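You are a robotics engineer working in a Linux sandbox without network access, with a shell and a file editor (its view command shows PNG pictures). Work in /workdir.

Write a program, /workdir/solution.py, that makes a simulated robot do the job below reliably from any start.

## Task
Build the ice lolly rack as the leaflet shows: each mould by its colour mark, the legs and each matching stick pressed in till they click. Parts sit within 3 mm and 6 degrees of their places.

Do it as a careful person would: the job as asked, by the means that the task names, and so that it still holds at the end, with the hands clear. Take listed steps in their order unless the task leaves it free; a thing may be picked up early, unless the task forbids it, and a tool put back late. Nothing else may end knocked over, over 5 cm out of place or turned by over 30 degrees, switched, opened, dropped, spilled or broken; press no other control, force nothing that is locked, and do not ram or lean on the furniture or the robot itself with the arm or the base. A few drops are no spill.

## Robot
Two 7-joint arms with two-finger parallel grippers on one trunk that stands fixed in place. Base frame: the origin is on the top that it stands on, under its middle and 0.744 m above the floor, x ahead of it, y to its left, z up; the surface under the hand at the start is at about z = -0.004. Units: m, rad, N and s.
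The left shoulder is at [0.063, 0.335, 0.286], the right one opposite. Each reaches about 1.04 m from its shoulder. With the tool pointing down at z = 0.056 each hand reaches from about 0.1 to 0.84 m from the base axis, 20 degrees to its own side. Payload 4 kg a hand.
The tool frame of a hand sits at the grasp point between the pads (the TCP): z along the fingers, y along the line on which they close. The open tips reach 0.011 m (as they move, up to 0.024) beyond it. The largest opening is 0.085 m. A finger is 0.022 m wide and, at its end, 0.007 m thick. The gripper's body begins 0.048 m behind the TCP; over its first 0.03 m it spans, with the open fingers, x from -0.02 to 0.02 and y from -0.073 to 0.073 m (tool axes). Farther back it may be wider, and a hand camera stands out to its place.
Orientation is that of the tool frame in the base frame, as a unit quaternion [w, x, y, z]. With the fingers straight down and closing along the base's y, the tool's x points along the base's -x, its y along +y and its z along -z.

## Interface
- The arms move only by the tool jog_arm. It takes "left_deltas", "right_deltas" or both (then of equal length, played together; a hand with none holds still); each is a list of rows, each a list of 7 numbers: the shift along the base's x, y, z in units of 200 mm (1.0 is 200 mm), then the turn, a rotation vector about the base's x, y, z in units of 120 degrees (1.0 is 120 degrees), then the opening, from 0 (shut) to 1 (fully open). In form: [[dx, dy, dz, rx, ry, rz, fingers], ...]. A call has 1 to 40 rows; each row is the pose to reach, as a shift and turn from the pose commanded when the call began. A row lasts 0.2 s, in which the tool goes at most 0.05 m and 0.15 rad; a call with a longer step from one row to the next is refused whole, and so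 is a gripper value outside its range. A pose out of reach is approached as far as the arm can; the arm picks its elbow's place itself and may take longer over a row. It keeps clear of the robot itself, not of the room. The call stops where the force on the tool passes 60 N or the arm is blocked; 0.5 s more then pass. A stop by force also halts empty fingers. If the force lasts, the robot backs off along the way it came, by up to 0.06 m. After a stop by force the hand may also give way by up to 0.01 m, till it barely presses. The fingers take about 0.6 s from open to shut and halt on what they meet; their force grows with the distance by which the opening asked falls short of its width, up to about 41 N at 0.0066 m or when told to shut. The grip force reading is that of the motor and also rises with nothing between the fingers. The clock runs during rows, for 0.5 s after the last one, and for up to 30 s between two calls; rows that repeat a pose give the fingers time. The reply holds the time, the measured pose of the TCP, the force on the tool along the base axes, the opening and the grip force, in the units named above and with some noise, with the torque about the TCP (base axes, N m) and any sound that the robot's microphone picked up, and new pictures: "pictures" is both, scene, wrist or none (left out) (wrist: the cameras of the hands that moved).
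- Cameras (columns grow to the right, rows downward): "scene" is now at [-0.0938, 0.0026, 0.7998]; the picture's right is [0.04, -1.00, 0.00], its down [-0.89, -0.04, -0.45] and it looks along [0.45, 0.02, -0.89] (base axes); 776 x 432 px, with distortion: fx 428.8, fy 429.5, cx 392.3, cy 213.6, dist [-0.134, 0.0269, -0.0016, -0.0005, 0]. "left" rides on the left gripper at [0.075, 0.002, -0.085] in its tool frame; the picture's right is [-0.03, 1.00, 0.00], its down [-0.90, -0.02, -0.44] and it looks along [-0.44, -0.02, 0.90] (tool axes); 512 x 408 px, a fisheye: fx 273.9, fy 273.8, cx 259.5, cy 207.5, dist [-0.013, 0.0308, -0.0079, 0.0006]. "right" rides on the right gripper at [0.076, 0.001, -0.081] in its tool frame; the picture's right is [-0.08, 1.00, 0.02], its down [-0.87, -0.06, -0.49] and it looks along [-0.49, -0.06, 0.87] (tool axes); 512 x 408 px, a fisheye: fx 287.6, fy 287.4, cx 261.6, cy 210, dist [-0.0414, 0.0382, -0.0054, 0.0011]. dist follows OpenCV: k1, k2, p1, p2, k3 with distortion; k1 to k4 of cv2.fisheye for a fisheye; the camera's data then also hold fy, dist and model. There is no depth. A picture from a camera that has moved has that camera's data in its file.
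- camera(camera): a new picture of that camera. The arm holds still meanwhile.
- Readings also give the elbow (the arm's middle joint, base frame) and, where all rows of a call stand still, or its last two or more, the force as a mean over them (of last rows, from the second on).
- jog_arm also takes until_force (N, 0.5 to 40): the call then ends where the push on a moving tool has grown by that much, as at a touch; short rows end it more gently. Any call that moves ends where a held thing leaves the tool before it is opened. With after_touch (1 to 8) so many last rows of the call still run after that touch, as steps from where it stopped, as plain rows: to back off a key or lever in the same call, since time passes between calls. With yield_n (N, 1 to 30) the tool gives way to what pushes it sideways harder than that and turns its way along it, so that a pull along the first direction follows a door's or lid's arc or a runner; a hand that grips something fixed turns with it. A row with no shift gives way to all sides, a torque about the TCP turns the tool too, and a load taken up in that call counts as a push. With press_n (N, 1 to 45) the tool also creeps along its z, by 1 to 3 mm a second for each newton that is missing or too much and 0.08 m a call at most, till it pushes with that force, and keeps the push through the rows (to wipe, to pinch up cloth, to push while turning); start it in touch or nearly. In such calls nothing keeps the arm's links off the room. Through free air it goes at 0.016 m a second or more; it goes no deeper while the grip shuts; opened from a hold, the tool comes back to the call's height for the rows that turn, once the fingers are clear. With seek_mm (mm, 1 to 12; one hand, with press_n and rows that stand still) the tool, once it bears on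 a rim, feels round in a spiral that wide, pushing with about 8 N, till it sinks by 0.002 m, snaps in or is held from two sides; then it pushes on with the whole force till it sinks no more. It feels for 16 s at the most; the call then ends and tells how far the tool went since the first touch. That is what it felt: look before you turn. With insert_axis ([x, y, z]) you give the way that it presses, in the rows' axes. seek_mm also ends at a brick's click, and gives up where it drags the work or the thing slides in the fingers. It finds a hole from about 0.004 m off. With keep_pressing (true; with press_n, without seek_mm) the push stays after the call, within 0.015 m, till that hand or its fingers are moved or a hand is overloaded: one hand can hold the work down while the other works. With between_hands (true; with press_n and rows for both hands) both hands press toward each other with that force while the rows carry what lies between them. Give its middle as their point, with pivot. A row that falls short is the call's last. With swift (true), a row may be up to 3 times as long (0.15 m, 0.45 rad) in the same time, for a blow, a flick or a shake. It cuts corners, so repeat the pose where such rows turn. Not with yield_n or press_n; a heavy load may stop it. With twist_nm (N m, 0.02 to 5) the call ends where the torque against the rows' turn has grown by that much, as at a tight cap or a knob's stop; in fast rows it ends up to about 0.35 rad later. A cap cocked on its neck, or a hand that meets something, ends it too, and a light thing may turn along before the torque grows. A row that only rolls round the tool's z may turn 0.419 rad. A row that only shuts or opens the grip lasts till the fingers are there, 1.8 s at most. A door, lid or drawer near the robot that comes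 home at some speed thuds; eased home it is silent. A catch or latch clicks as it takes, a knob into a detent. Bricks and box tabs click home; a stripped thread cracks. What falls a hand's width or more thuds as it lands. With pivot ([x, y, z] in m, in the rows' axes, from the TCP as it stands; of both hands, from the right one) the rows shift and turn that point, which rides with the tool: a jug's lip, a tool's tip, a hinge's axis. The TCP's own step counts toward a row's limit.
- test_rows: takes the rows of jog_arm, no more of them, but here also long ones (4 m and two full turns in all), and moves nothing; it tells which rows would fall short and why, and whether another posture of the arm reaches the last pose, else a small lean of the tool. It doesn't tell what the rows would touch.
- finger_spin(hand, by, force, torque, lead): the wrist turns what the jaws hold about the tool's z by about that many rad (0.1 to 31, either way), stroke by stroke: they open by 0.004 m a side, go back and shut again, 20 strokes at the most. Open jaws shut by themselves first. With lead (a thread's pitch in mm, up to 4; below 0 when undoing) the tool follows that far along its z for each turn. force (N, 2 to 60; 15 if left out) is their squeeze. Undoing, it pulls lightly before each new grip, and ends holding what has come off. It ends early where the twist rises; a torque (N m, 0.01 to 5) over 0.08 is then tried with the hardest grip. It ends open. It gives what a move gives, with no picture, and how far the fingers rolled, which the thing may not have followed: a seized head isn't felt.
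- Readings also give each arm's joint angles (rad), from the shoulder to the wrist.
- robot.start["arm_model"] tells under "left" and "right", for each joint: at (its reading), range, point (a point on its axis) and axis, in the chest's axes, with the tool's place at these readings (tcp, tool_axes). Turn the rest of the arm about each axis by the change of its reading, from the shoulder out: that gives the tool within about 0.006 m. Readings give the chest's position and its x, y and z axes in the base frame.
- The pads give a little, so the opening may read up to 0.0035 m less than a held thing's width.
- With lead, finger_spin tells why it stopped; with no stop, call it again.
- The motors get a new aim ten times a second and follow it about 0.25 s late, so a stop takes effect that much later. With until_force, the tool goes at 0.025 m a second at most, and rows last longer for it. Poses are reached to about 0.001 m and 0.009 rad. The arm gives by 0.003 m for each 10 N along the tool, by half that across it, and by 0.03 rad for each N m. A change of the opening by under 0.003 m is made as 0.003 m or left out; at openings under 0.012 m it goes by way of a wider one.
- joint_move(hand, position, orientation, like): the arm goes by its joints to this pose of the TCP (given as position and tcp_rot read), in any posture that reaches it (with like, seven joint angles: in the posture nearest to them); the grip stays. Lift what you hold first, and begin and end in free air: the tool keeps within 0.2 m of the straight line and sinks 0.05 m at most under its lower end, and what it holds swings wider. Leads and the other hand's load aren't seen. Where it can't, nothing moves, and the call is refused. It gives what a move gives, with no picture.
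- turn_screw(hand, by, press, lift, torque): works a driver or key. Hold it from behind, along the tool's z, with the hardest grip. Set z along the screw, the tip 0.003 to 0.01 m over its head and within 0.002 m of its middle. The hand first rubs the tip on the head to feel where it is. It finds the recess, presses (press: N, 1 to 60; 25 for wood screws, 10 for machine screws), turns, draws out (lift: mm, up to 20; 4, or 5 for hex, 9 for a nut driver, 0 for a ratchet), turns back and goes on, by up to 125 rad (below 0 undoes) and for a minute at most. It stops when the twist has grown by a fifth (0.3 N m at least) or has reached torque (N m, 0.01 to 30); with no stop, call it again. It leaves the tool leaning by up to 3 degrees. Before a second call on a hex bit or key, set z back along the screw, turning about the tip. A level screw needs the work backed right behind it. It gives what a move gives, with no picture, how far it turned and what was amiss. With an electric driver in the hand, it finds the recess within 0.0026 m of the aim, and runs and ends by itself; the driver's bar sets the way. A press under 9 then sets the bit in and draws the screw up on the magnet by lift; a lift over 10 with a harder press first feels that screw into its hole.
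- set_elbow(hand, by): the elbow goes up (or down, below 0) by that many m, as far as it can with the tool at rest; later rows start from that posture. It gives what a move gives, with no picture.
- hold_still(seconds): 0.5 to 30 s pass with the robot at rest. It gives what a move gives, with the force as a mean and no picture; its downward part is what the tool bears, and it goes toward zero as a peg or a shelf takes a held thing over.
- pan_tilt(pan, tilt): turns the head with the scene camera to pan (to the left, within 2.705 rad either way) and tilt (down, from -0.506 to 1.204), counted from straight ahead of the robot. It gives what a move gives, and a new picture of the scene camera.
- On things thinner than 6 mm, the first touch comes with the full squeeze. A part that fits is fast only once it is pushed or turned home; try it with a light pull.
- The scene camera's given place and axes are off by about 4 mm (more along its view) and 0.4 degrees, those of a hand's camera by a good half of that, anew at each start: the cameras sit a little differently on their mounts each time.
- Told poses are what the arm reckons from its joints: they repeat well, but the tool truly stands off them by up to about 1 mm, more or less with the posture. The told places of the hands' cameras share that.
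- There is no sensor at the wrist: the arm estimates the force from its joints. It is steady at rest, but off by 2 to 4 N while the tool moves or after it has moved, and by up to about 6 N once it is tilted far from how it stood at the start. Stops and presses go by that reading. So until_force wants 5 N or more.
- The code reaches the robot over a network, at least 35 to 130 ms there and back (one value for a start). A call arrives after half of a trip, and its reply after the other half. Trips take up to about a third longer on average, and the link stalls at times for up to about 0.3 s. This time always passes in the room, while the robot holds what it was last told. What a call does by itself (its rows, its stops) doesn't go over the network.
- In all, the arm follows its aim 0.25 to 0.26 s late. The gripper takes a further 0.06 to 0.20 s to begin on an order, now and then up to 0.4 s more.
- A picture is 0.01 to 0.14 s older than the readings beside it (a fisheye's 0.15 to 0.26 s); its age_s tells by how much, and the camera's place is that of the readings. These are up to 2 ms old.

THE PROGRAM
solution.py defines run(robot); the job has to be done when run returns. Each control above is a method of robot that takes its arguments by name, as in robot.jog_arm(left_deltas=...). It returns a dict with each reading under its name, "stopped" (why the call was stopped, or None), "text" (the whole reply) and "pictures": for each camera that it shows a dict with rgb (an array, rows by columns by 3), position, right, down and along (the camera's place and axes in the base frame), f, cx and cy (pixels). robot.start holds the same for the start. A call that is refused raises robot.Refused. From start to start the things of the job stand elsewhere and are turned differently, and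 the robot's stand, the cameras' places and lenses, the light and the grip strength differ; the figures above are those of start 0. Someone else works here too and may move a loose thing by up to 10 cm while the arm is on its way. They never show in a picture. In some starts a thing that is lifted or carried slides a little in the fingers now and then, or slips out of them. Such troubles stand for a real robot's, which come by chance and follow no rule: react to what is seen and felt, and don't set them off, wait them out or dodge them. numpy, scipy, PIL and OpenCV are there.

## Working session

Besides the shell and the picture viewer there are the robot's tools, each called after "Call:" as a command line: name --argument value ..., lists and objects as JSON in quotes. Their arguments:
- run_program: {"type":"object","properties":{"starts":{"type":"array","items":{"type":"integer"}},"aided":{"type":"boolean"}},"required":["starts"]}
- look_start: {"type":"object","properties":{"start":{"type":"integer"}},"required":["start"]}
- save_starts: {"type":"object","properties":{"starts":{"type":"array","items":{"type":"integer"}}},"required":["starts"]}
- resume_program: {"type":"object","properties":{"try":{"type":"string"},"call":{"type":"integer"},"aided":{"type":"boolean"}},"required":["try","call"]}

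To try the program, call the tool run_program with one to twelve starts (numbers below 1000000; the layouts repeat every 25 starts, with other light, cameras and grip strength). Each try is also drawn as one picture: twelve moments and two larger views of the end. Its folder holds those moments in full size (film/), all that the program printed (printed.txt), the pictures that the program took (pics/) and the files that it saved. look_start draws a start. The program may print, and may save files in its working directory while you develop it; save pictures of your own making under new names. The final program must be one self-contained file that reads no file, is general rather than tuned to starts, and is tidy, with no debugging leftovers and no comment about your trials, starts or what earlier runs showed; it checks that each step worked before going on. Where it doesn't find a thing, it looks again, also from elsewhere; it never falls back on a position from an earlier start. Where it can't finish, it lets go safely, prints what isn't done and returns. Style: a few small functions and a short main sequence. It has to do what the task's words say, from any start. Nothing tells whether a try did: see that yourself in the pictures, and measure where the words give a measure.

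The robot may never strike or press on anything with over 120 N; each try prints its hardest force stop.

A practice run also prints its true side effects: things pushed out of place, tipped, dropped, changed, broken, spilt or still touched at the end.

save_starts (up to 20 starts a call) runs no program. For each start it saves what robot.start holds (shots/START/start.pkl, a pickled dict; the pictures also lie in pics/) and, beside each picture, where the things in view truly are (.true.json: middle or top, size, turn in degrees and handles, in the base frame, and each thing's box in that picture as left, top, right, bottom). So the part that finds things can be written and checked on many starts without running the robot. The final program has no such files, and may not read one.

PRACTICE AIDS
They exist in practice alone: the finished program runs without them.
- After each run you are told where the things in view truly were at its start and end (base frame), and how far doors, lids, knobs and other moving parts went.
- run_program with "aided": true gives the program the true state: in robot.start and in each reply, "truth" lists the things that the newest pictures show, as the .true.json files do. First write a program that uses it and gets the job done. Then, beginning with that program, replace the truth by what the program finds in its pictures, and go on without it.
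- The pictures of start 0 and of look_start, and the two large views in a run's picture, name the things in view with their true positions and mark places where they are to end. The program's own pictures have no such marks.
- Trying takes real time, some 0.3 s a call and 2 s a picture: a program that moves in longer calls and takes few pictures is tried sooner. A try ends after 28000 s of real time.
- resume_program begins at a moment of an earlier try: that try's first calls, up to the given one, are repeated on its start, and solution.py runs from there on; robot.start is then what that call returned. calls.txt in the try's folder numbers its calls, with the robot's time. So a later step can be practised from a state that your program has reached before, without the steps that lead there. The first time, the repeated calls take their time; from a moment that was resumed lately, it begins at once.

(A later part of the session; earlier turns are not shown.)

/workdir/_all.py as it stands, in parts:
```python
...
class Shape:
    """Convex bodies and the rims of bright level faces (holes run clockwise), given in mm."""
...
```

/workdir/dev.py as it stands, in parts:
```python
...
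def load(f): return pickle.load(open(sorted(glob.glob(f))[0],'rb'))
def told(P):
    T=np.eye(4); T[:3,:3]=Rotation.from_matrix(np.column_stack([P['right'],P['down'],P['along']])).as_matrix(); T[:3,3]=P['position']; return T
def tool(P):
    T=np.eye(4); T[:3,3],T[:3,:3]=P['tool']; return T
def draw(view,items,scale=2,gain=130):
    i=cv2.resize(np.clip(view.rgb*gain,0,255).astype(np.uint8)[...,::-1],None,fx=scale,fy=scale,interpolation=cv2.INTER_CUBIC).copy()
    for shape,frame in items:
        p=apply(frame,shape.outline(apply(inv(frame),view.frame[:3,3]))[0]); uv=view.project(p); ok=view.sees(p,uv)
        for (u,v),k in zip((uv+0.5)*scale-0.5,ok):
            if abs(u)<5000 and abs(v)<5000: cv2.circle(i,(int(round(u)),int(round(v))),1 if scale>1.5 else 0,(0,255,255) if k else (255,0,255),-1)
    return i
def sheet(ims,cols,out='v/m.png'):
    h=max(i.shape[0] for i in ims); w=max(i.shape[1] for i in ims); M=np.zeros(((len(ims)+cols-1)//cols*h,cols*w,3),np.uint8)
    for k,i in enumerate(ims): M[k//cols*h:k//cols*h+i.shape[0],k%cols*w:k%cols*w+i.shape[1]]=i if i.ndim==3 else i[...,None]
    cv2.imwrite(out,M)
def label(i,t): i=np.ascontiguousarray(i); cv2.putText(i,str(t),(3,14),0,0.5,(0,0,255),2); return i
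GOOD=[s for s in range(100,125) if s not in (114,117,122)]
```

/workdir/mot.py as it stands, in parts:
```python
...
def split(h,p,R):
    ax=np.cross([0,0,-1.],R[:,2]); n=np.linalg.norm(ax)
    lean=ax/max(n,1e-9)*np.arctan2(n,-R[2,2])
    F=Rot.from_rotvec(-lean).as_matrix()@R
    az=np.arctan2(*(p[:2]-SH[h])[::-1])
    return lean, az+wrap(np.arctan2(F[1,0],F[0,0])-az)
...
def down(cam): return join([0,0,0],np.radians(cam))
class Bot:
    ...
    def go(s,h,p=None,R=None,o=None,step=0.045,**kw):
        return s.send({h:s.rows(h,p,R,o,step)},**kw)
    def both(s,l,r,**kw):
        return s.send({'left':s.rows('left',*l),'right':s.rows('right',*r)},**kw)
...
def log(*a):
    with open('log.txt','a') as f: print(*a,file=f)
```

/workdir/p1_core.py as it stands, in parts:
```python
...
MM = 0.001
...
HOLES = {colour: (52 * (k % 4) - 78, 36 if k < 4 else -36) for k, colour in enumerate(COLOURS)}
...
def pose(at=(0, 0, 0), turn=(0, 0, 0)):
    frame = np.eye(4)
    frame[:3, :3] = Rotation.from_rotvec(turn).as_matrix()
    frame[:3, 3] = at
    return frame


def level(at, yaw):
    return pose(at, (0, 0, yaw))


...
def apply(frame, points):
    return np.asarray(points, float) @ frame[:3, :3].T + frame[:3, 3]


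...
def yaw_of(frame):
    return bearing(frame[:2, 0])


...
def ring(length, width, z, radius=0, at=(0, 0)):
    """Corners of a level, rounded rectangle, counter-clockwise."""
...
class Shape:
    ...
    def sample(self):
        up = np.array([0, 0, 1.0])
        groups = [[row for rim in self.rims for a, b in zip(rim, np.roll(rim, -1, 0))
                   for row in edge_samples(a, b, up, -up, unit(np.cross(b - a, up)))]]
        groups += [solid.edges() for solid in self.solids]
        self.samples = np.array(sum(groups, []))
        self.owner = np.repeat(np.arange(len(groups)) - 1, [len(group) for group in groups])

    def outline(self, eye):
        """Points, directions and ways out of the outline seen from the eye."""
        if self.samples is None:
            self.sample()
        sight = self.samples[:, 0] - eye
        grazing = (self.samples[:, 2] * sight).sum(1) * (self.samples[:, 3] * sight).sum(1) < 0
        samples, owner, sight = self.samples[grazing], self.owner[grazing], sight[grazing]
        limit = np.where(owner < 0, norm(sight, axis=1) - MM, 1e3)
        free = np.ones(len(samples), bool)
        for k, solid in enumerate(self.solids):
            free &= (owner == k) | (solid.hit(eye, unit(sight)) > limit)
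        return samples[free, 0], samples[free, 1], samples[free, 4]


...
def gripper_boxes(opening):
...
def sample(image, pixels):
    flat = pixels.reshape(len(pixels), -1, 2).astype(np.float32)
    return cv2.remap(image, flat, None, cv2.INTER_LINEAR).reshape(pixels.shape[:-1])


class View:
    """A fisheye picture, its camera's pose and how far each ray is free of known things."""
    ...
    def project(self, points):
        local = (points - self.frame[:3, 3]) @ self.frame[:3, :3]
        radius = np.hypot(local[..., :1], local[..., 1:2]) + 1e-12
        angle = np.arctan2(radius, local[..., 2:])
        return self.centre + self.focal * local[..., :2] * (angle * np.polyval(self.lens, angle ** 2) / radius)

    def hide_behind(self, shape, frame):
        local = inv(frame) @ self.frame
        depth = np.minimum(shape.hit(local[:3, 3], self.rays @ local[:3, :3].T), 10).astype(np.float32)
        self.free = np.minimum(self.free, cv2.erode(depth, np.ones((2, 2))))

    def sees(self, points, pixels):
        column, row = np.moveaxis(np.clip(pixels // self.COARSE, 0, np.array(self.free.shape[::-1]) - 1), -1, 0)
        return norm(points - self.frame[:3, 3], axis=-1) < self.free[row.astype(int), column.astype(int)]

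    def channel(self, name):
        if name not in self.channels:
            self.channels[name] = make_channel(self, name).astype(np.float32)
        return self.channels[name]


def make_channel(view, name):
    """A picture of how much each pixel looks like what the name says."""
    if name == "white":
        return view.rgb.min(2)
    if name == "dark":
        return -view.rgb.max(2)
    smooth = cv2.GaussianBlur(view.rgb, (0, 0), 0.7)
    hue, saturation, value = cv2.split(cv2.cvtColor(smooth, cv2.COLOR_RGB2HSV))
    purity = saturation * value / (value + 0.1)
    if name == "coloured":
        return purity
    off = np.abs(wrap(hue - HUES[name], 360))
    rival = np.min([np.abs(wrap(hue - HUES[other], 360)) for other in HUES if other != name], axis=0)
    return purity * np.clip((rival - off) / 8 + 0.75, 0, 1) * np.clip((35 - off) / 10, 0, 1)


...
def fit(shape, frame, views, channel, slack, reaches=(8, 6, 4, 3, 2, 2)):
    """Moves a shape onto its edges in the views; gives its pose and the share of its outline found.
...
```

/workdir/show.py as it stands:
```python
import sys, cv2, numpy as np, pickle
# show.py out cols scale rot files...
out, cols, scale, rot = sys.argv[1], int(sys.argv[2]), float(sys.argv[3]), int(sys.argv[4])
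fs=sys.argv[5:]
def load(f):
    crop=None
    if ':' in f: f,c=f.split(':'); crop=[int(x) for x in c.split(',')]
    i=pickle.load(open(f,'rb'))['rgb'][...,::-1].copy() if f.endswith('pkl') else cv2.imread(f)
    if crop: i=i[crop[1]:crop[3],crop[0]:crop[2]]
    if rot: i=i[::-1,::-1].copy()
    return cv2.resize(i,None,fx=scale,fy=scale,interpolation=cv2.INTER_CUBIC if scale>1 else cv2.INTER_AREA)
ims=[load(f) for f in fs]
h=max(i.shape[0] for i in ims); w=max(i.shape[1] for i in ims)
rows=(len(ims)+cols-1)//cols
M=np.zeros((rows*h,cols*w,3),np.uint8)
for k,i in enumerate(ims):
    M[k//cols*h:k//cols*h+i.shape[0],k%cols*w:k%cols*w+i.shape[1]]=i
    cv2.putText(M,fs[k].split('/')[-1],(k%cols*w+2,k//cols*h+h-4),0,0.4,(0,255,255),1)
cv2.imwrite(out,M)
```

View /workdir/v/m.png

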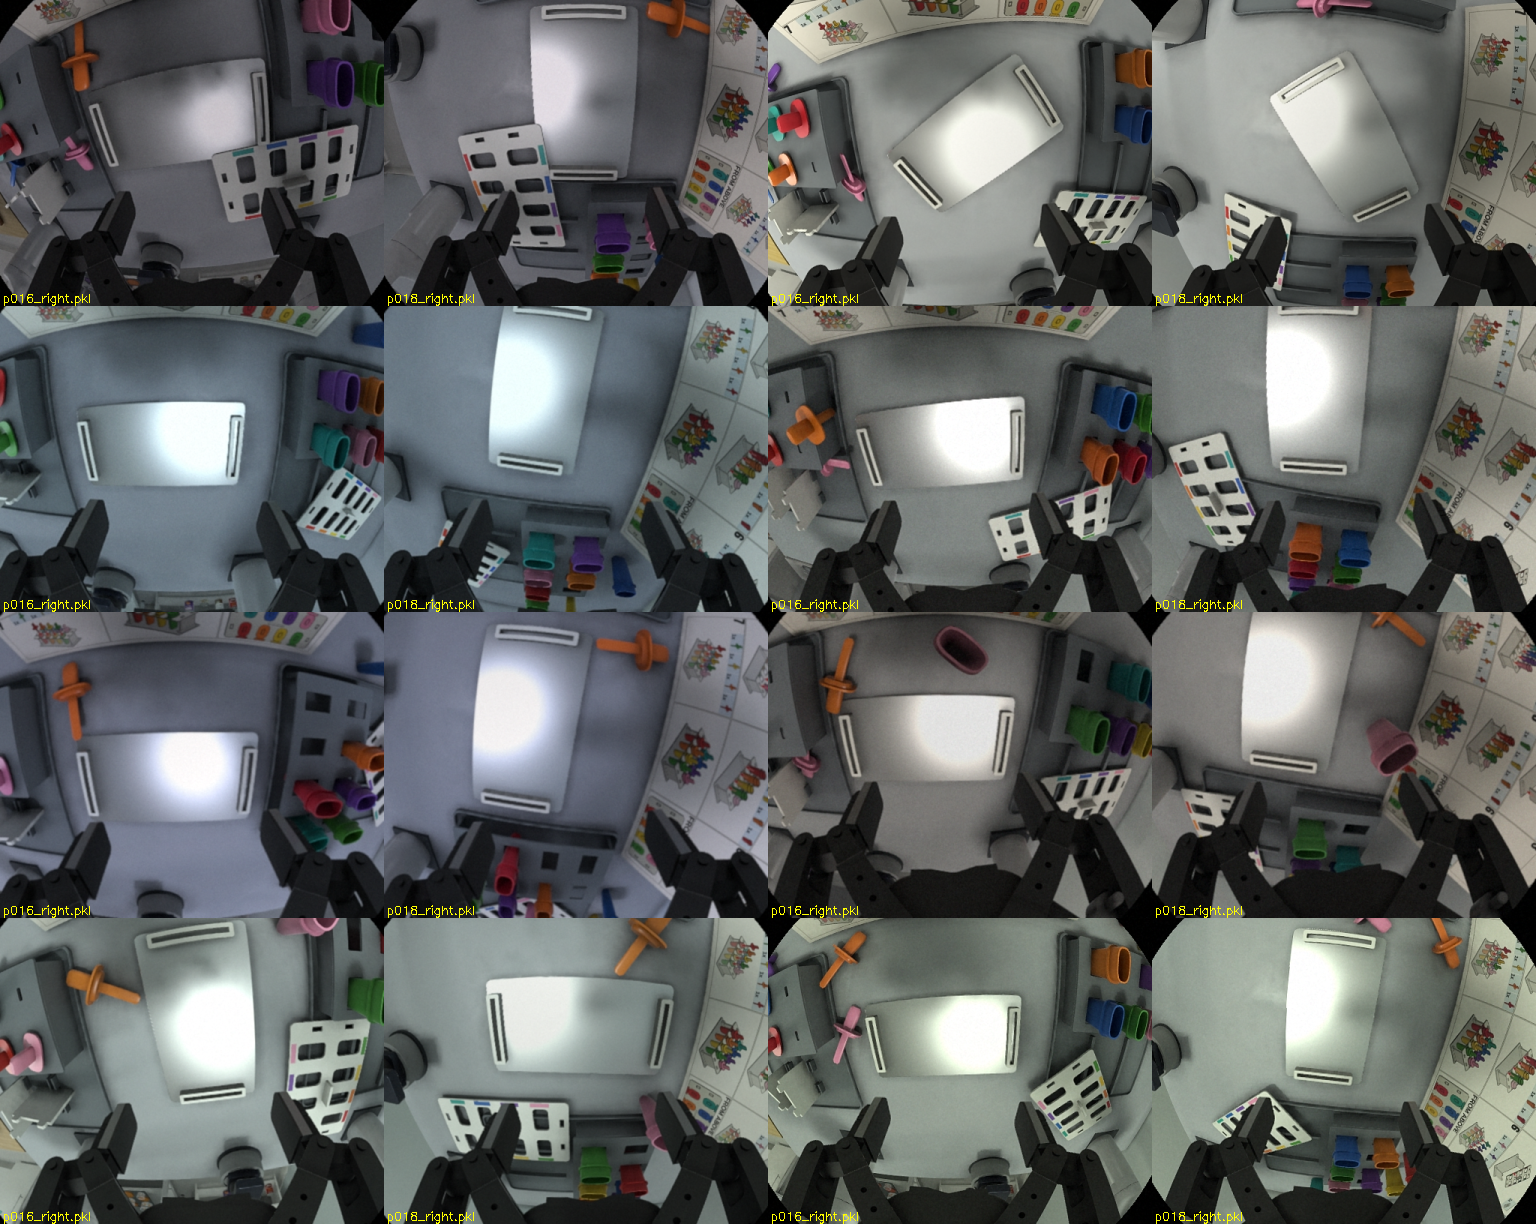

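```bash
cd /workdir
python show.py v/m.png 3 1 0 runs/006_start100/p00[67]_left.pkl runs/006_start100/p01[01]_left.pkl runs/006_start100/p01[23]_left.pkl runs/006_start100/p01[45]_left.pkl runs/006_start100/p00[23]_left.pkl runs/006_start100/p00[45]_left.pkl
```

```text
(no output)
```

View /workdir/v/m.png

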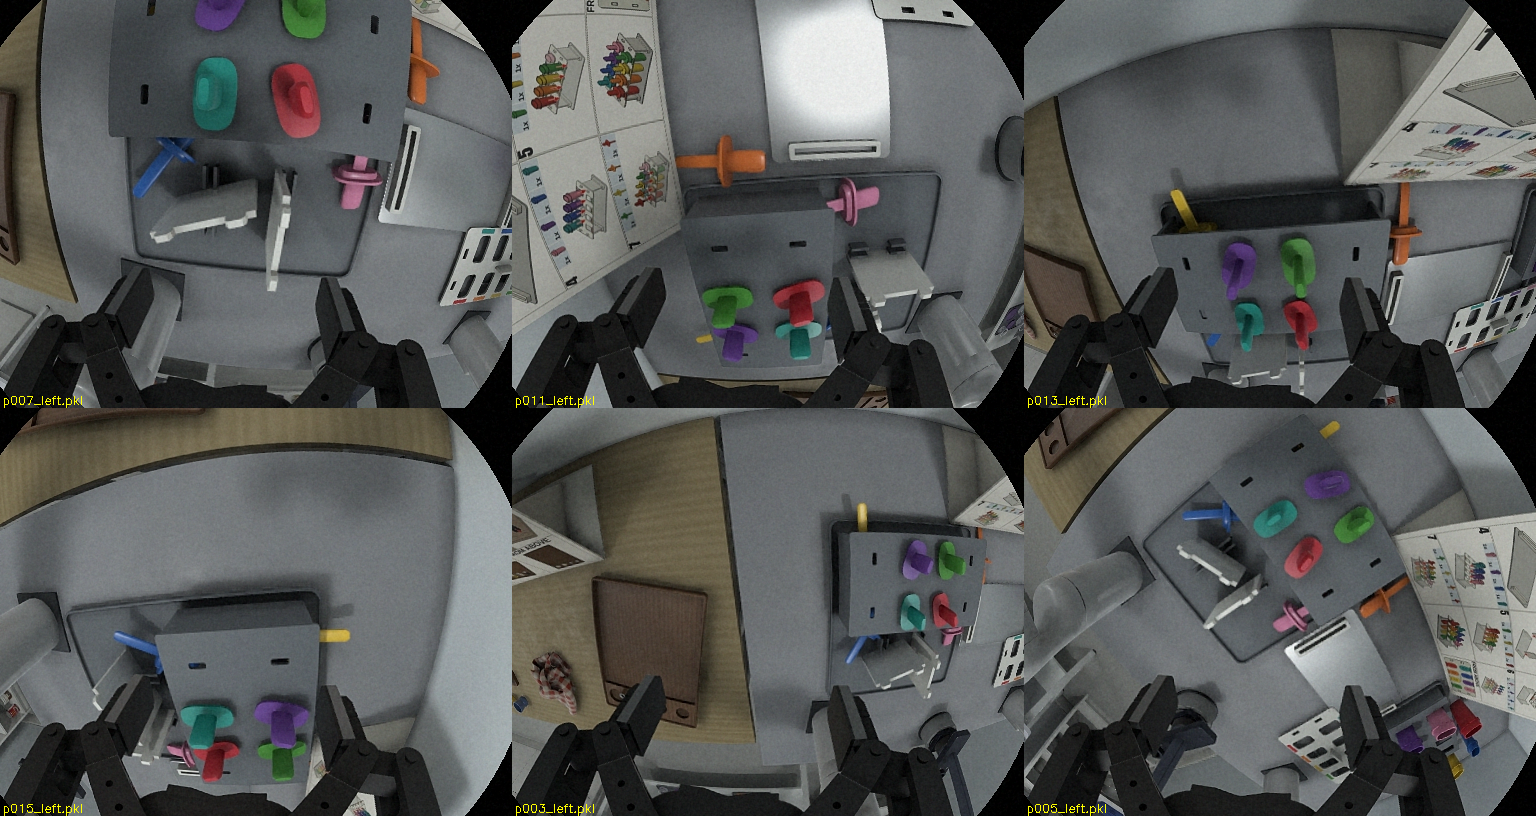

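```bash
cd /workdir && python - <<'E'
import re
s=open('p1_core.py').read()
s=s.replace('''    if name == "dark":
        return -view.rgb.max(2)
''','''    if name == "dark":
        return -view.rgb.max(2)
    if name == "relief":
        light = np.log(view.rgb.min(2) + 0.15)
        return np.clip(4 * (cv2.GaussianBlur(light, (0, 0), 0.8) - cv2.GaussianBlur(light, (0, 0), 4)), -0.5, 0.5)
''')
open('p1_core.py','w').write(s)
E
cat > p2_search.py <<'E'
# ---------------------------------------------------------------- searching

class Evidence:
    """What the views show of a channel on a grid over an area, layer by layer."""

    BORDER = 0.17

    def __init__(self, views, channel, area, step):
        self.views, self.channel, self.step, self.layers = views, channel, step, {}
        self.border = int(self.BORDER / step)
        self.xs, self.ys = (np.arange(low - self.border * step, high + (self.border + 1) * step, step)
                            for low, high in area)

    def layer(self, level_number):
        if level_number not in self.layers:
            points = np.stack(np.broadcast_arrays(self.xs[:, None], self.ys, 2 * self.step * level_number), -1)
            total, count = 0, 0.5
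            for view in self.views:
                pixels = view.project(points)
                seen = view.sees(points, pixels)
                total, count = total + seen * sample(view.channel(self.channel), pixels), count + seen
            self.layers[level_number] = (total / count).astype(np.float32)
        return self.layers[level_number]

    def mean_at(self, points):
        """The mean over the points, for each shift of them to a place in the area."""
        rows, columns = len(self.xs) - 2 * self.border, len(self.ys) - 2 * self.border
        total = np.zeros((rows, columns), np.float32)
        for row, column, layer in np.rint(points / self.step * (1, 1, 0.5) + (self.border, self.border, 0)).astype(int):
            total += self.layer(layer)[row:row + rows, column:column + columns]
        return total / len(points)


def locate(evidence, shape, rest, yaws, count=1):
    """The likeliest poses of a shape that lies like rest, but shifted and turned."""
    points, _, _, _, out = shape.probes().swapaxes(0, 1)
    inside, outside = points - 2 * MM * out, points + max(3 * MM, 1.5 * evidence.step) * out
    best = turns = -1.0
    for yaw in yaws:
        frame = level((0, 0, 0), yaw) @ rest
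        score = evidence.mean_at(apply(frame, inside)) - evidence.mean_at(apply(frame, outside))
        best, turns = np.maximum(score, best), np.where(score > best, yaw, turns)
    found = []
    for _ in range(count):
        row, column = np.unravel_index(best.argmax(), best.shape)
        at = evidence.xs[row + evidence.border], evidence.ys[column + evidence.border], 0
        found.append((best[row, column], level(at, turns[row, column]) @ rest))
        cv2.circle(best, (int(column), int(row)), int(0.02 / evidence.step), -1, -1)
    return found
E
python - <<'E'
s=open('/workdir/p1_core.py').read()
s=s.replace('''    def outline(self, eye):''','''    def probes(self, count=80):
        if self.samples is None:
            self.sample()
        return self.samples[np.linspace(0, len(self.samples) - 1, count).astype(int)]

    def outline(self, eye):''')
open('/workdir/p1_core.py','w').write(s)
E
cat > ds.py <<'E'
from dev import *
ACROSS=pose(turn=(np.pi/2,0,0))
def pics(s,h): return [load(f) for f in sorted(glob.glob(f'/workdir/runs/00[678]_start{s}/p0*_{h}.pkl'))]
def fingerfix(Ps):
    M=np.mean([inv(tool(P))@told(P) for P in Ps],0)
    vs=[View(P,M) for P in Ps]
    sh=Shape(rims=[ring(22,37,z,4,(1.5,11-18.5)) for z in (-42.6,42.6)])
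    T,sup=fit(sh,ACROSS,vs,'dark',[.004]*3+[0]*3+[0],(14,10,8,6,4,3,2,2))
    return inv(M)@pose(-T[:3,3])@M
def views(s,h):
    Ps=pics(s,h); fix=fingerfix(Ps); out=[]
    for P in Ps:
        v=View(P,told(P)@fix); v.told=told(P); v.tool=tool(P); v.hide_behind(Shape(gripper_boxes(P.get('opening',0.085)*1000)),v.tool); v.truth=P['truth']; out.append(v)
    return out
def truths(vs):
    T={}
    for v in vs:
        for t in v.truth or []: T[t['name'],round(t['centre'][1],2) if 'leg' in t['name'] else 0]=t
    return list(T.values())
def scale_of(T): return [t for t in T if 'plate' in t['name']][0]['size'][0]/0.252
def floor_of(T): return np.min([t['foot_top_z'][0] for t in T if 'leg' in t['name']])-0.005
def plate_rims():
    holes=[ring(27,49,0,9,at) for at in HOLES.values()]
    marks=[ring(32,8,0,0,(x,np.sign(y)*68)) for x,y in HOLES.values()]
    slots=[ring(7,17,0,0,at) for at in product((-114,114),(-30,30))]
    return [r[::-1] for r in holes+marks+slots]
E
cat > t3.py <<'E'
from ds import *
ims=[]
for s in GOOD:
    R=views(s,'right'); L=views(s,'left'); TR=truths(R+L); sc=scale_of(TR); z0=floor_of(TR)
    sh=Shape(rims=[ring(6.6,92,0,0,(x,0))[::-1] for x in (-114,114)]+[ring(18,104,0,0,(x,0)) for x in (-114,114)],scale=sc)
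    t0=time.time()
    ev=Evidence([R[1],R[2],L[1],L[2]],'relief',((.15,.5),(-.4,.3)),0.002)
    c=sorted([locate(ev,sh,pose((0,0,z)),np.radians(np.arange(0,180,2)))[0] for z in (0,.004,.008,.012,.016)],key=lambda a:-a[0])
    T=c[0][1]; t1=time.time()
    sl=Shape(rims=[ring(6.6,92,0,0,(x,0))[::-1] for x in (-114,114)],scale=sc)
    T2,sup=fit(sh,T,[R[1],R[2],L[1],L[2]]+R[-2:],'white',[.01]*3+[0,0,.1,.02])
    print(s,f'{c[0][0]:.2f} {sup:.2f}',T[:3,3].round(3),round(np.degrees(yaw_of(T))),T2[:3,3].round(4),round(np.degrees(yaw_of(T2)),2),'scale',norm(T2[:3,0]).round(4),'h',round((T2[2,3]-z0)*1000/sc,1),f'{t1-t0:.1f}s',flush=True)
    ims.append(label(draw(R[-2],[(sh,T2)],0.75),s))
sheet(ims,5)
E
python t3.py
```

```text
100 0.38 0.73 [ 0.344 -0.074  0.016] 96 [ 0.3444 -0.0759  0.017 ] 97.06 scale 0.9955 h 19.6 1.3s
101 0.45 0.67 [0.356 0.114 0.012] 122 [0.3546 0.1119 0.0144] 121.9 scale 1.003 h 17.5 1.3s
102 0.27 0.40 [ 0.374 -0.352  0.   ] 90 [ 0.379  -0.3536  0.0001] 92.39 scale 1.0104 h 9.8 1.3s
103 0.42 0.79 [0.372 0.136 0.016] 92 [0.3729 0.1357 0.0146] 91.92 scale 0.996 h 19.6 1.3s
104 0.34 0.74 [ 0.314 -0.05   0.012] 86 [ 0.3135 -0.0498  0.0119] 86.34 scale 0.9987 h 18.6 1.3s
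105 0.29 0.67 [0.362 0.086 0.012] 86 [0.3606 0.0826 0.0102] 86.85 scale 0.9741 h 17.9 1.3s
106 0.60 0.90 [0.338 0.066 0.008] 4 [0.3381 0.0663 0.0102] 3.04 scale 1.006 h 16.1 1.2s
107 0.44 0.75 [0.352 0.118 0.016] 94 [0.3515 0.1179 0.0161] 94.62 scale 0.9991 h 18.5 1.2s
108 0.41 0.76 [0.346 0.1   0.016] 92 [0.346  0.1002 0.0153] 91.14 scale 1.0023 h 17.4 1.3s
109 0.38 0.67 [0.326 0.116 0.016] 94 [0.3241 0.1149 0.0163] 94.94 scale 0.9984 h 18.4 1.2s
110 0.42 0.60 [ 0.364 -0.202  0.016] 92 [ 0.3613 -0.1968 -0.0001] 92.73 scale 1.0368 h 7.1 1.3s
111 0.38 0.80 [0.328 0.122 0.012] 86 [0.3268 0.1225 0.0102] 86.53 scale 1.0074 h 16.9 1.4s
112 0.40 0.76 [0.31  0.12  0.012] 92 [0.3098 0.12   0.0107] 91.18 scale 1.0068 h 15.6 1.4s
113 0.22 0.69 [ 0.252 -0.238  0.016] 84 [ 0.2513 -0.2363  0.0184] 84.44 scale 0.9965 h 18.1 1.3s
115 0.47 0.61 [0.344 0.042 0.016] 94 [0.3424 0.0414 0.017 ] 93.8 scale 1.0 h 19.0 1.4s
116 0.40 0.68 [0.352 0.128 0.008] 102 [0.3519 0.1285 0.0084] 101.31 scale 1.0046 h 16.6 1.4s
118 0.49 0.80 [0.338 0.03  0.012] 110 [0.3361 0.0293 0.0128] 110.84 scale 0.9989 h 17.8 1.2s
119 0.53 0.82 [0.362 0.138 0.012] 178 [0.3624 0.1379 0.009 ] 178.01 scale 1.0035 h 15.9 1.2s
120 0.33 0.74 [ 0.238 -0.252  0.016] 84 [ 0.2367 -0.2512  0.0161] 83.88 scale 1.0016 h 17.8 1.2s
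121 0.33 0.75 [ 0.388 -0.186  0.012] 86 [ 0.3888 -0.1842  0.0102] 87.02 scale 1.0038 h 17.2 1.2s
123 0.33 0.69 [ 0.318 -0.068  0.008] 92 [ 0.3187 -0.0684  0.0096] 92.2 scale 1.0067 h 16.5 1.3s
124 0.45 0.71 [ 0.342 -0.226  0.016] 90 [ 0.3412 -0.2234  0.0153] 90.59 scale 0.9958 h 19.2 1.3s
```

```bash
cd /workdir && python show.py v/m.png 3 3 0 runs/007_start102/p016_right.pkl:70,120,230,260 runs/007_start102/p016_right.pkl:220,120,380,260 runs/007_start102/p018_right.pkl:110,140,270,280 runs/006_start100/p007_left.pkl:320,100,480,240 runs/006_start100/p011_left.pkl:240,80,400,220 runs/007_start106/p018_right.pkl:100,70,260,210
```

```text
(no output)
```

View /workdir/v/m.png

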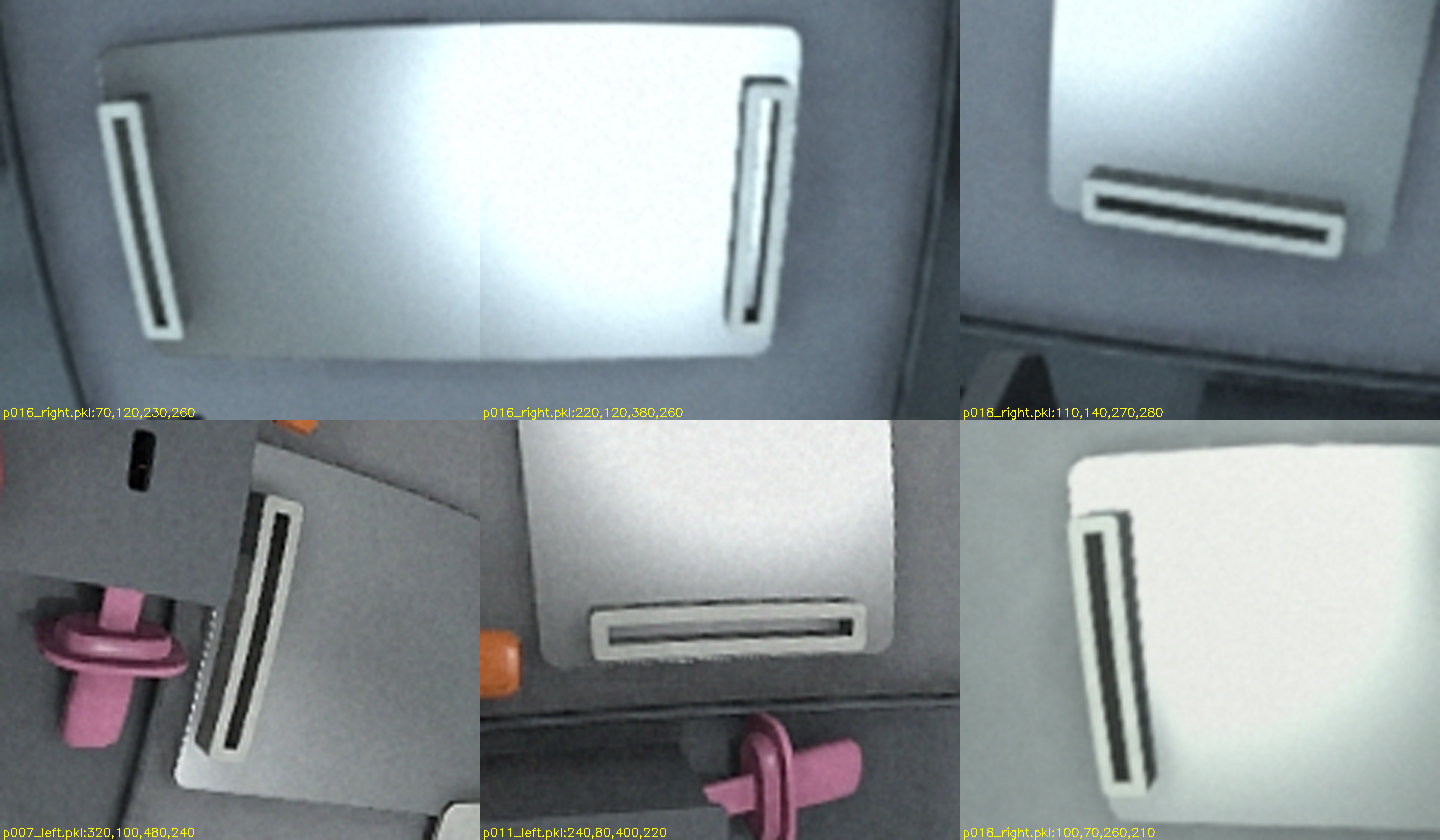

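```bash
cd /workdir && cat > t4.py <<'E'
from ds import *
for s in map(int,sys.argv[1:]):
    R=views(s,'right'); L=views(s,'left'); TR=truths(R+L); print(s,scale_of(TR),floor_of(TR))
    for t in TR: print('  ',t['name'],t['centre'],t['yaw'],t['tilt'],t['foot_top_z'])
    sheet([draw(v,[],1) for v in (L[1],L[2],R[1],R[2],R[-2],L[3])],3)
E
python t4.py 108
```

```text
108 1.0515873015873016 -0.003
   rack plate [0.185, -0.135, 0.027] 6.0 7 [-0.003, 0.057]
   red mould [0.48, -0.158, 0.054] -91.0 0 [0.002, 0.107]
   orange mould [0.398, -0.159, 0.054] -97.0 0 [0.002, 0.107]
   yellow mould [0.482, -0.283, 0.054] 91.0 0 [0.002, 0.107]
   green mould [0.397, -0.097, 0.054] -89.0 0 [0.002, 0.107]
   teal mould [0.401, -0.285, 0.054] 91.0 0 [0.002, 0.107]
   blue mould [0.547, -0.177, 0.049] -87.0 0 [-0.003, 0.102]
   purple mould [0.399, -0.222, 0.054] 86.0 0 [0.002, 0.107]
   pink mould [0.483, 0.021, 0.049] 123.0 0 [-0.003, 0.102]
   rack leg [0.261, 0.468, 0.054] -2.0 0 [0.002, 0.106]
   rack leg [0.263, 0.364, 0.054] -130.0 0 [0.002, 0.106]
   red stick [0.372, 0.449, 0.065] 111.0 0 [0.008, 0.121]
   orange stick [0.426, 0.284, 0.065] 111.0 1 [0.008, 0.122]
   yellow stick [0.415, 0.596, 0.016] 158.0 106 [-0.015, 0.048]
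   green stick [0.375, 0.386, 0.065] -70.0 0 [0.008, 0.121]
   teal stick [0.512, 0.402, 0.016] -3.0 106 [-0.015, 0.048]
   blue stick [0.369, 0.511, 0.065] -89.0 0 [0.008, 0.121]
```

View /workdir/v/m.png

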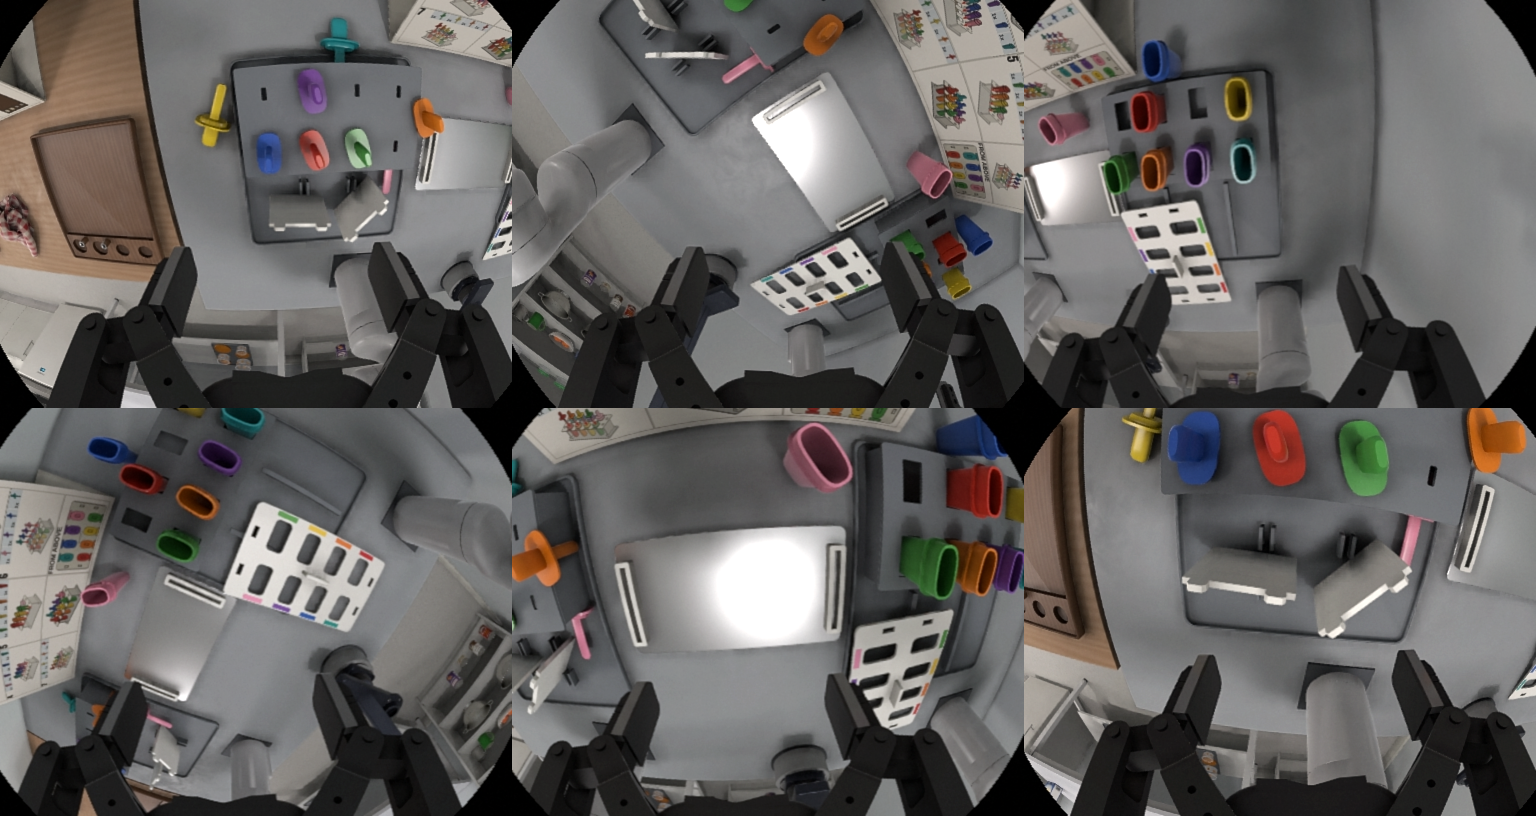

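```bash
cd /workdir && cat > solution.py <<'E'
import sys; sys.path.insert(0,'/workdir')
from mot import *
def run(robot):
    b=Bot(robot); S=1.0516
    def G(h,*a,**k):
        t=k.pop('t',0); b.go(h,*a,hold=k.pop('hold',2),**k); L=b.last
        log(b.n,h,L[h+'_position'],L[h+'_opening'],L[h+'_ft_force'],L[h+'_wrist_torque'],L['stopped'],L.get('clock'))
        if t: log('   ',{k:v for k,v in L.items() if not k.startswith(('left','right','chest','head','pictures','text','truth'))}); log('   TEXT',[l for l in L['text'].split('\n') if not l.startswith(('left_','right_','chest','head'))])
    def TR(h,*names):
        b.go(h,hold=1,pictures='wrist')
        for t in b.last['truth']:
            if any(n in t['name'] for n in names): log('   truth',t['name'],t['centre'],t['yaw'],t['tilt'],t['foot_top_z'])
    b.both(([0.3,0.4,0.28],down(0)),([0.4,-0.3,0.3],down(0)))
    c=np.array([.346,.1002]); a=np.radians(91.14); u=np.array([np.cos(a),np.sin(a)]); v=np.array([-u[1],u[0]])
    for (x,y,az),side in (((.261,.468,-92),-1),((.263,.364,-40),1)):
        G('left',[x,y,.17],down(az),0.03); G('left',[x,y,.0885],down(az)); G('left',o=0); G('left',[x,y,.25]); TR('left','leg')
        p=c+side*.114*S*u
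        G('left',[*p,.25],down(1.14)); G('left',[*p,.112],down(1.14)); G('left',[*p,.108],down(1.14)); TR('left','leg')
        G('left',[*p,.080],down(1.14),step=.002,until_force=8,t=1); TR('left','leg')
        G('left',hold=10,press_n=40,seek_mm=4,t=1); TR('left','leg')
        G('left',o=0.03); G('left',[*p,.25]); TR('left','leg')
    G('left',[.3,.5,.3],down(0))
    n=np.array([np.sin(np.radians(7))*0,0,1])
    G('right',[.185,-.135,.15],down(6),.03); TR('right','plate'); G('right',[.184,-.135,.046],down(6)); G('right',o=0); TR('right','plate')
    G('right',[.184,-.135,.2]); TR('right','plate')
    G('right',[*c,.2],down(-88.86)); G('right',[*c,.15],down(-88.86)); TR('right','plate')
E
```

```text
(no output)
```

Call:
run_program --starts '[108]' --aided true

```text
start 108: the program ran to its end; ended at 88 s after 44 calls; force stops 0; side effects: lo plate is still touched; picture: runs/010_start108/film.png
truly, at the start (base frame, m): rack plate middle [0.185, -0.135, 0.027], turned 6.0 degrees; red mould middle [0.48, -0.158, 0.054], turned -91.0 degrees; orange mould middle [0.398, -0.159, 0.054], turned -97.0 degrees; yellow mould middle [0.482, -0.283, 0.054], turned 91.0 degrees; green mould middle [0.397, -0.097, 0.054], turned -89.0 degrees; teal mould middle [0.401, -0.285, 0.054], turned 91.0 degrees; blue mould middle [0.547, -0.177, 0.049], turned -87.0 degrees; purple mould middle [0.399, -0.222, 0.054], turned 86.0 degrees; pink mould middle [0.483, 0.021, 0.049], turned 123.0 degrees; rack leg middle [0.261, 0.468, 0.054], turned -2.0 degrees; rack leg middle [0.263, 0.364, 0.054], turned -130.0 degrees; red stick middle [0.372, 0.449, 0.065], turned 111.0 degrees; orange stick middle [0.426, 0.284, 0.065], turned 111.0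 degrees; yellow stick middle [0.415, 0.596, 0.016], turned 158.0 degrees; green stick middle [0.375, 0.386, 0.065], turned -70.0 degrees; teal stick middle [0.512, 0.402, 0.016], turned -3.0 degrees
truly, at the end (base frame, m): rack plate middle [0.346, 0.101, 0.13], turned -89.0 degrees; red mould middle [0.48, -0.158, 0.054], turned -91.0 degrees; orange mould middle [0.398, -0.159, 0.054], turned -97.0 degrees; yellow mould middle [0.482, -0.283, 0.054], turned 91.0 degrees; green mould middle [0.397, -0.097, 0.054], turned -89.0 degrees; teal mould middle [0.401, -0.285, 0.054], turned 91.0 degrees; blue mould middle [0.547, -0.177, 0.049], turned -87.0 degrees; purple mould middle [0.399, -0.222, 0.054], turned 86.0 degrees; pink mould middle [0.483, 0.021, 0.049], turned 123.0 degrees; rack leg middle [0.346, -0.02, 0.055], turned 91.0 degrees; rack leg middle [0.343, 0.219, 0.055], turned -89.0 degrees; red stick middle [0.372, 0.449, 0.065], turned 111.0 degrees; orange stick middle [0.426, 0.284, 0.065], turned 111.0 degrees; yellow stick middle [0.415, 0.596, 0.016], turned 158.0 degrees; green stick middle [0.375, 0.386, 0.065], turned -70.0 degrees; teal stick middle [0.512, 0.402, 0.016], turned -3.0 degrees
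STOP stopped in row 13 (left hand): the force on the tool changed by as much as was asked; the commanded pose now lies on the row's line, as far along as the tool got
STOP stopped in row 11 (left hand): it sank and bears again, or is held from two sides; the commanded pose is now the measured one
STOP stopped in row 3 (left hand): the force on the tool changed by as much as was asked; the commanded pose now lies on the row's line, as far along as the tool got
STOP stopped in row 11 (left hand): it sank and bears again, or is held from two sides; the commanded pose is now the measured one
```

```bash
cd /workdir && cat $(ls -d runs/* | tail -1)/log.txt
```

```text
0 left [0.2605, 0.4678, 0.1696] 0.0294 [-1.4, -0.5, 1.0] [0.12, -0.2, 0.06] None 8.6
0 left [0.2611, 0.4684, 0.0889] 0.0294 [-1.1, 0.4, -0.2] [-0.05, 0.02, 0.03] None 10.1
0 left [0.2612, 0.4684, 0.0889] 0.0064 [-0.9, 0.4, -0.1] [-0.09, 0.01, 0.05] None 11.7
0 left [0.2605, 0.4682, 0.2511] 0.0064 [-1.3, 0.0, -0.7] [0.02, -0.25, -0.06] None 13.5
   truth rack leg [0.261, 0.468, 0.216] -2.0 0 [0.164, 0.268]
   truth rack leg [0.263, 0.364, 0.054] -130.0 0 [0.002, 0.106]
1 left [0.3487, -0.0202, 0.2487] 0.0064 [-2.0, 0.5, -0.1] [0.07, -0.31, 0.16] None 18.5
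1 left [0.3478, -0.0192, 0.1123] 0.0064 [-2.1, -0.7, -0.4] [0.07, -0.25, 0.09] None 20.2
1 left [0.3488, -0.0206, 0.108] 0.0064 [-1.6, 0.3, 1.0] [-0.06, -0.1, 0.23] None 21.4
   truth rack leg [0.349, -0.02, 0.073] 91.0 0 [0.021, 0.125]
   truth rack leg [0.263, 0.364, 0.054] -130.0 0 [0.002, 0.106]
2 left [0.3493, -0.0206, 0.0904] 0.0064 [-1.3, -2.6, -0.1] [0.1, -0.15, 0.2] stopped in row 13 (left hand): the force on the tool changed by as much as was asked; the commanded pose now lies on the row's line, as far along as the tool got 25.5
    {'stopped': "stopped in row 13 (left hand): the force on the tool changed by as much as was asked; the commanded pose now lies on the row's line, as far along as the tool got", 'clock': 25.5, 'heard': 'snap', 'stopped in row 13 (left hand)': "the force on the tool changed by as much as was asked; the commanded pose now lies on the row's line, as far along as the tool got"}
   TEXT ['clock: 25.5', "left joints allow a turn about the tool's z of: [4.887, -3.142]", 'heard: snap', "stopped in row 13 (left hand): the force on the tool changed by as much as was asked; the commanded pose now lies on the row's line, as far along as the tool got"]
   truth rack leg [0.349, -0.021, 0.055] 91.0 0 [0.003, 0.107]
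   truth rack leg [0.263, 0.364, 0.054] -130.0 0 [0.002, 0.106]
3 left [0.346, -0.0204, 0.0903] 0.0064 [-2.8, 0.4, 1.2] [-0.02, -0.11, 0.11] stopped in row 11 (left hand): it sank and bears again, or is held from two sides; the commanded pose is now the measured one 35.4
    {'stopped': 'stopped in row 11 (left hand): it sank and bears again, or is held from two sides; the commanded pose is now the measured one', 'clock': 35.4, 'the left tool went since the first touch': [-0.0031, 0.0001, -0.0001], 'stopped in row 11 (left hand)': 'it sank and bears again, or is held from two sides; the commanded pose is now the measured one'}
   TEXT ['clock: 35.4', "left joints allow a turn about the tool's z of: [4.887, -3.142]", 'the left tool went since the first touch: [-0.0031, 0.0001, -0.0001]', 'stopped in row 11 (left hand): it sank and bears again, or is held from two sides; the commanded pose is now the measured one']
   truth rack leg [0.346, -0.02, 0.055] 91.0 0 [0.003, 0.107]
   truth rack leg [0.263, 0.364, 0.054] -130.0 0 [0.002, 0.106]
4 left [0.3468, -0.0203, 0.0903] 0.0301 [-1.8, 0.7, -0.1] [-0.05, -0.14, 0.08] None 38.0
4 left [0.3484, -0.0196, 0.2501] 0.0301 [-1.1, -1.0, -1.0] [0.07, -0.09, 0.17] None 39.7
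   truth rack leg [0.346, -0.02, 0.055] 91.0 0 [0.003, 0.107]
   truth rack leg [0.263, 0.364, 0.054] -130.0 0 [0.002, 0.106]
5 left [0.263, 0.3631, 0.1697] 0.0301 [-1.2, 0.7, 0.5] [0.02, -0.14, 0.04] None 43.7
5 left [0.2631, 0.365, 0.0957] 0.0301 [-1.9, 1.3, 0.7] [-0.16, -0.3, 0.13] None 46.6
5 left [0.263, 0.365, 0.0956] 0.0064 [-1.9, 1.3, 0.7] [-0.14, -0.29, 0.12] None 48.1
5 left [0.2632, 0.3631, 0.2495] 0.0064 [-1.7, 0.3, 0.4] [0.06, -0.13, 0.08] None 50.1
   truth rack leg [0.346, -0.02, 0.055] 91.0 0 [0.003, 0.107]
   truth rack leg [0.264, 0.363, 0.208] -130.0 0 [0.156, 0.26]
6 left [0.344, 0.2206, 0.25] 0.0064 [-1.7, 0.4, 0.1] [-0.18, -0.21, 0.09] None 53.2
6 left [0.3429, 0.2205, 0.1119] 0.0064 [-1.4, -0.6, -0.3] [0.08, -0.15, 0.12] None 55.0
6 left [0.3433, 0.2194, 0.1108] 0.0064 [-3.6, -0.6, 8.1] [0.0, 0.27, 0.16] None 56.2
   truth rack leg [0.346, -0.02, 0.055] 91.0 0 [0.003, 0.107]
   truth rack leg [0.344, 0.219, 0.07] -89.0 0 [0.018, 0.121]
7 left [0.3435, 0.2193, 0.1108] 0.0064 [-1.8, -1.0, 0.7] [0.16, -0.14, 0.08] stopped in row 3 (left hand): the force on the tool changed by as much as was asked; the commanded pose now lies on the row's line, as far along as the tool got 58.4
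    {'stopped': "stopped in row 3 (left hand): the force on the tool changed by as much as was asked; the commanded pose now lies on the row's line, as far along as the tool got", 'clock': 58.4, 'stopped in row 3 (left hand)': "the force on the tool changed by as much as was asked; the commanded pose now lies on the row's line, as far along as the tool got"}
   TEXT ['clock: 58.4', "left joints allow a turn about the tool's z of: [3.316, -4.189]", "stopped in row 3 (left hand): the force on the tool changed by as much as was asked; the commanded pose now lies on the row's line, as far along as the tool got"]
   truth rack leg [0.346, -0.02, 0.055] 91.0 0 [0.003, 0.107]
   truth rack leg [0.344, 0.219, 0.069] -89.0 1 [0.017, 0.122]
8 left [0.343, 0.2192, 0.0962] 0.0064 [-4.3, -0.9, 2.6] [0.19, -0.24, 0.14] stopped in row 11 (left hand): it sank and bears again, or is held from two sides; the commanded pose is now the measured one 63.2
    {'stopped': 'stopped in row 11 (left hand): it sank and bears again, or is held from two sides; the commanded pose is now the measured one', 'clock': 63.2, 'the left tool went since the first touch': [-0.0005, -0.0001, -0.0008], 'heard': 'snap', 'stopped in row 11 (left hand)': 'it sank and bears again, or is held from two sides; the commanded pose is now the measured one'}
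   TEXT ['clock: 63.2', "left joints allow a turn about the tool's z of: [3.316, -4.189]", 'the left tool went since the first touch: [-0.0005, -0.0001, -0.0008]', 'heard: snap', 'stopped in row 11 (left hand): it sank and bears again, or is held from two sides; the commanded pose is now the measured one']
   truth rack leg [0.346, -0.02, 0.055] 91.0 0 [0.003, 0.107]
   truth rack leg [0.343, 0.219, 0.055] -89.0 0 [0.003, 0.107]
9 left [0.3434, 0.2193, 0.0963] 0.0301 [-1.0, 0.4, 0.4] [0.03, -0.11, 0.13] None 65.7
9 left [0.3438, 0.22, 0.2495] 0.0301 [-2.4, -0.7, 0.0] [0.26, -0.22, -0.04] None 67.5
   truth rack leg [0.346, -0.02, 0.055] 91.0 0 [0.003, 0.107]
   truth rack leg [0.343, 0.219, 0.055] -89.0 0 [0.003, 0.107]
10 left [0.2997, 0.5007, 0.3] 0.0301 [-1.3, -1.1, 0.1] [0.23, -0.19, 0.04] None 70.8
10 right [0.1846, -0.135, 0.15] 0.0304 [0.0, -1.3, 0.5] [0.12, 0.0, 0.03] None 73.2
   truth rack plate [0.185, -0.135, 0.027] 6.0 7 [-0.003, 0.057]
11 right [0.1843, -0.135, 0.0459] 0.0304 [-1.1, -0.6, 1.6] [0.13, -0.33, 0.12] None 77.0
11 right [0.1843, -0.1349, 0.0459] 0.0064 [-1.2, -0.7, 1.9] [0.15, -0.33, 0.12] None 78.6
   truth rack plate [0.185, -0.135, 0.027] 6.0 7 [-0.003, 0.057]
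12 right [0.1838, -0.1347, 0.1997] 0.0064 [-0.1, -1.7, -1.9] [0.1, -0.03, 0.06] None 81.4
   truth rack plate [0.185, -0.135, 0.182] 6.0 7 [0.152, 0.211]
13 right [0.3462, 0.0997, 0.1999] 0.0064 [0.0, -2.0, -0.4] [0.3, 0.07, -0.05] None 85.8
13 right [0.3457, 0.1018, 0.1495] 0.0064 [1.0, 2.4, -0.1] [0.23, 0.11, -0.02] None 87.1
   truth rack plate [0.346, 0.101, 0.13] -89.0 6 [0.102, 0.158]
```

```bash
cd /workdir && cut -c1-260 runs/010_start108/calls.txt | sed -n '17,23p;36,46p'; ls runs/010_start108; python show.py v/m.png 3 1 0 runs/010_start108/p00[01258]_left.pkl runs/010_start108/p013*.pkl
```

```text
17 40.7 s jog_arm
18 43.7 s jog_arm
19 46.6 s jog_arm
20 48.1 s jog_arm
21 50.1 s jog_arm
22 51.1 s jog_arm
23 53.2 s jog_arm
36 74.2 s jog_arm
37 77.0 s jog_arm
38 78.6 s jog_arm
39 79.6 s jog_arm
40 81.4 s jog_arm
41 82.4 s jog_arm
42 85.8 s jog_arm
43 87.1 s jog_arm
44 88.1 s jog_arm
calls.txt
film
film.png
log.txt
p000_left.pkl
p001_left.pkl
p002_left.pkl
p003_left.pkl
p004_left.pkl
p005_left.pkl
p006_left.pkl
p007_left.pkl
p008_left.pkl
p009_left.pkl
p010_right.pkl
p011_right.pkl
p012_right.pkl
p013_right.pkl
pics
printed.txt
solution.py
```

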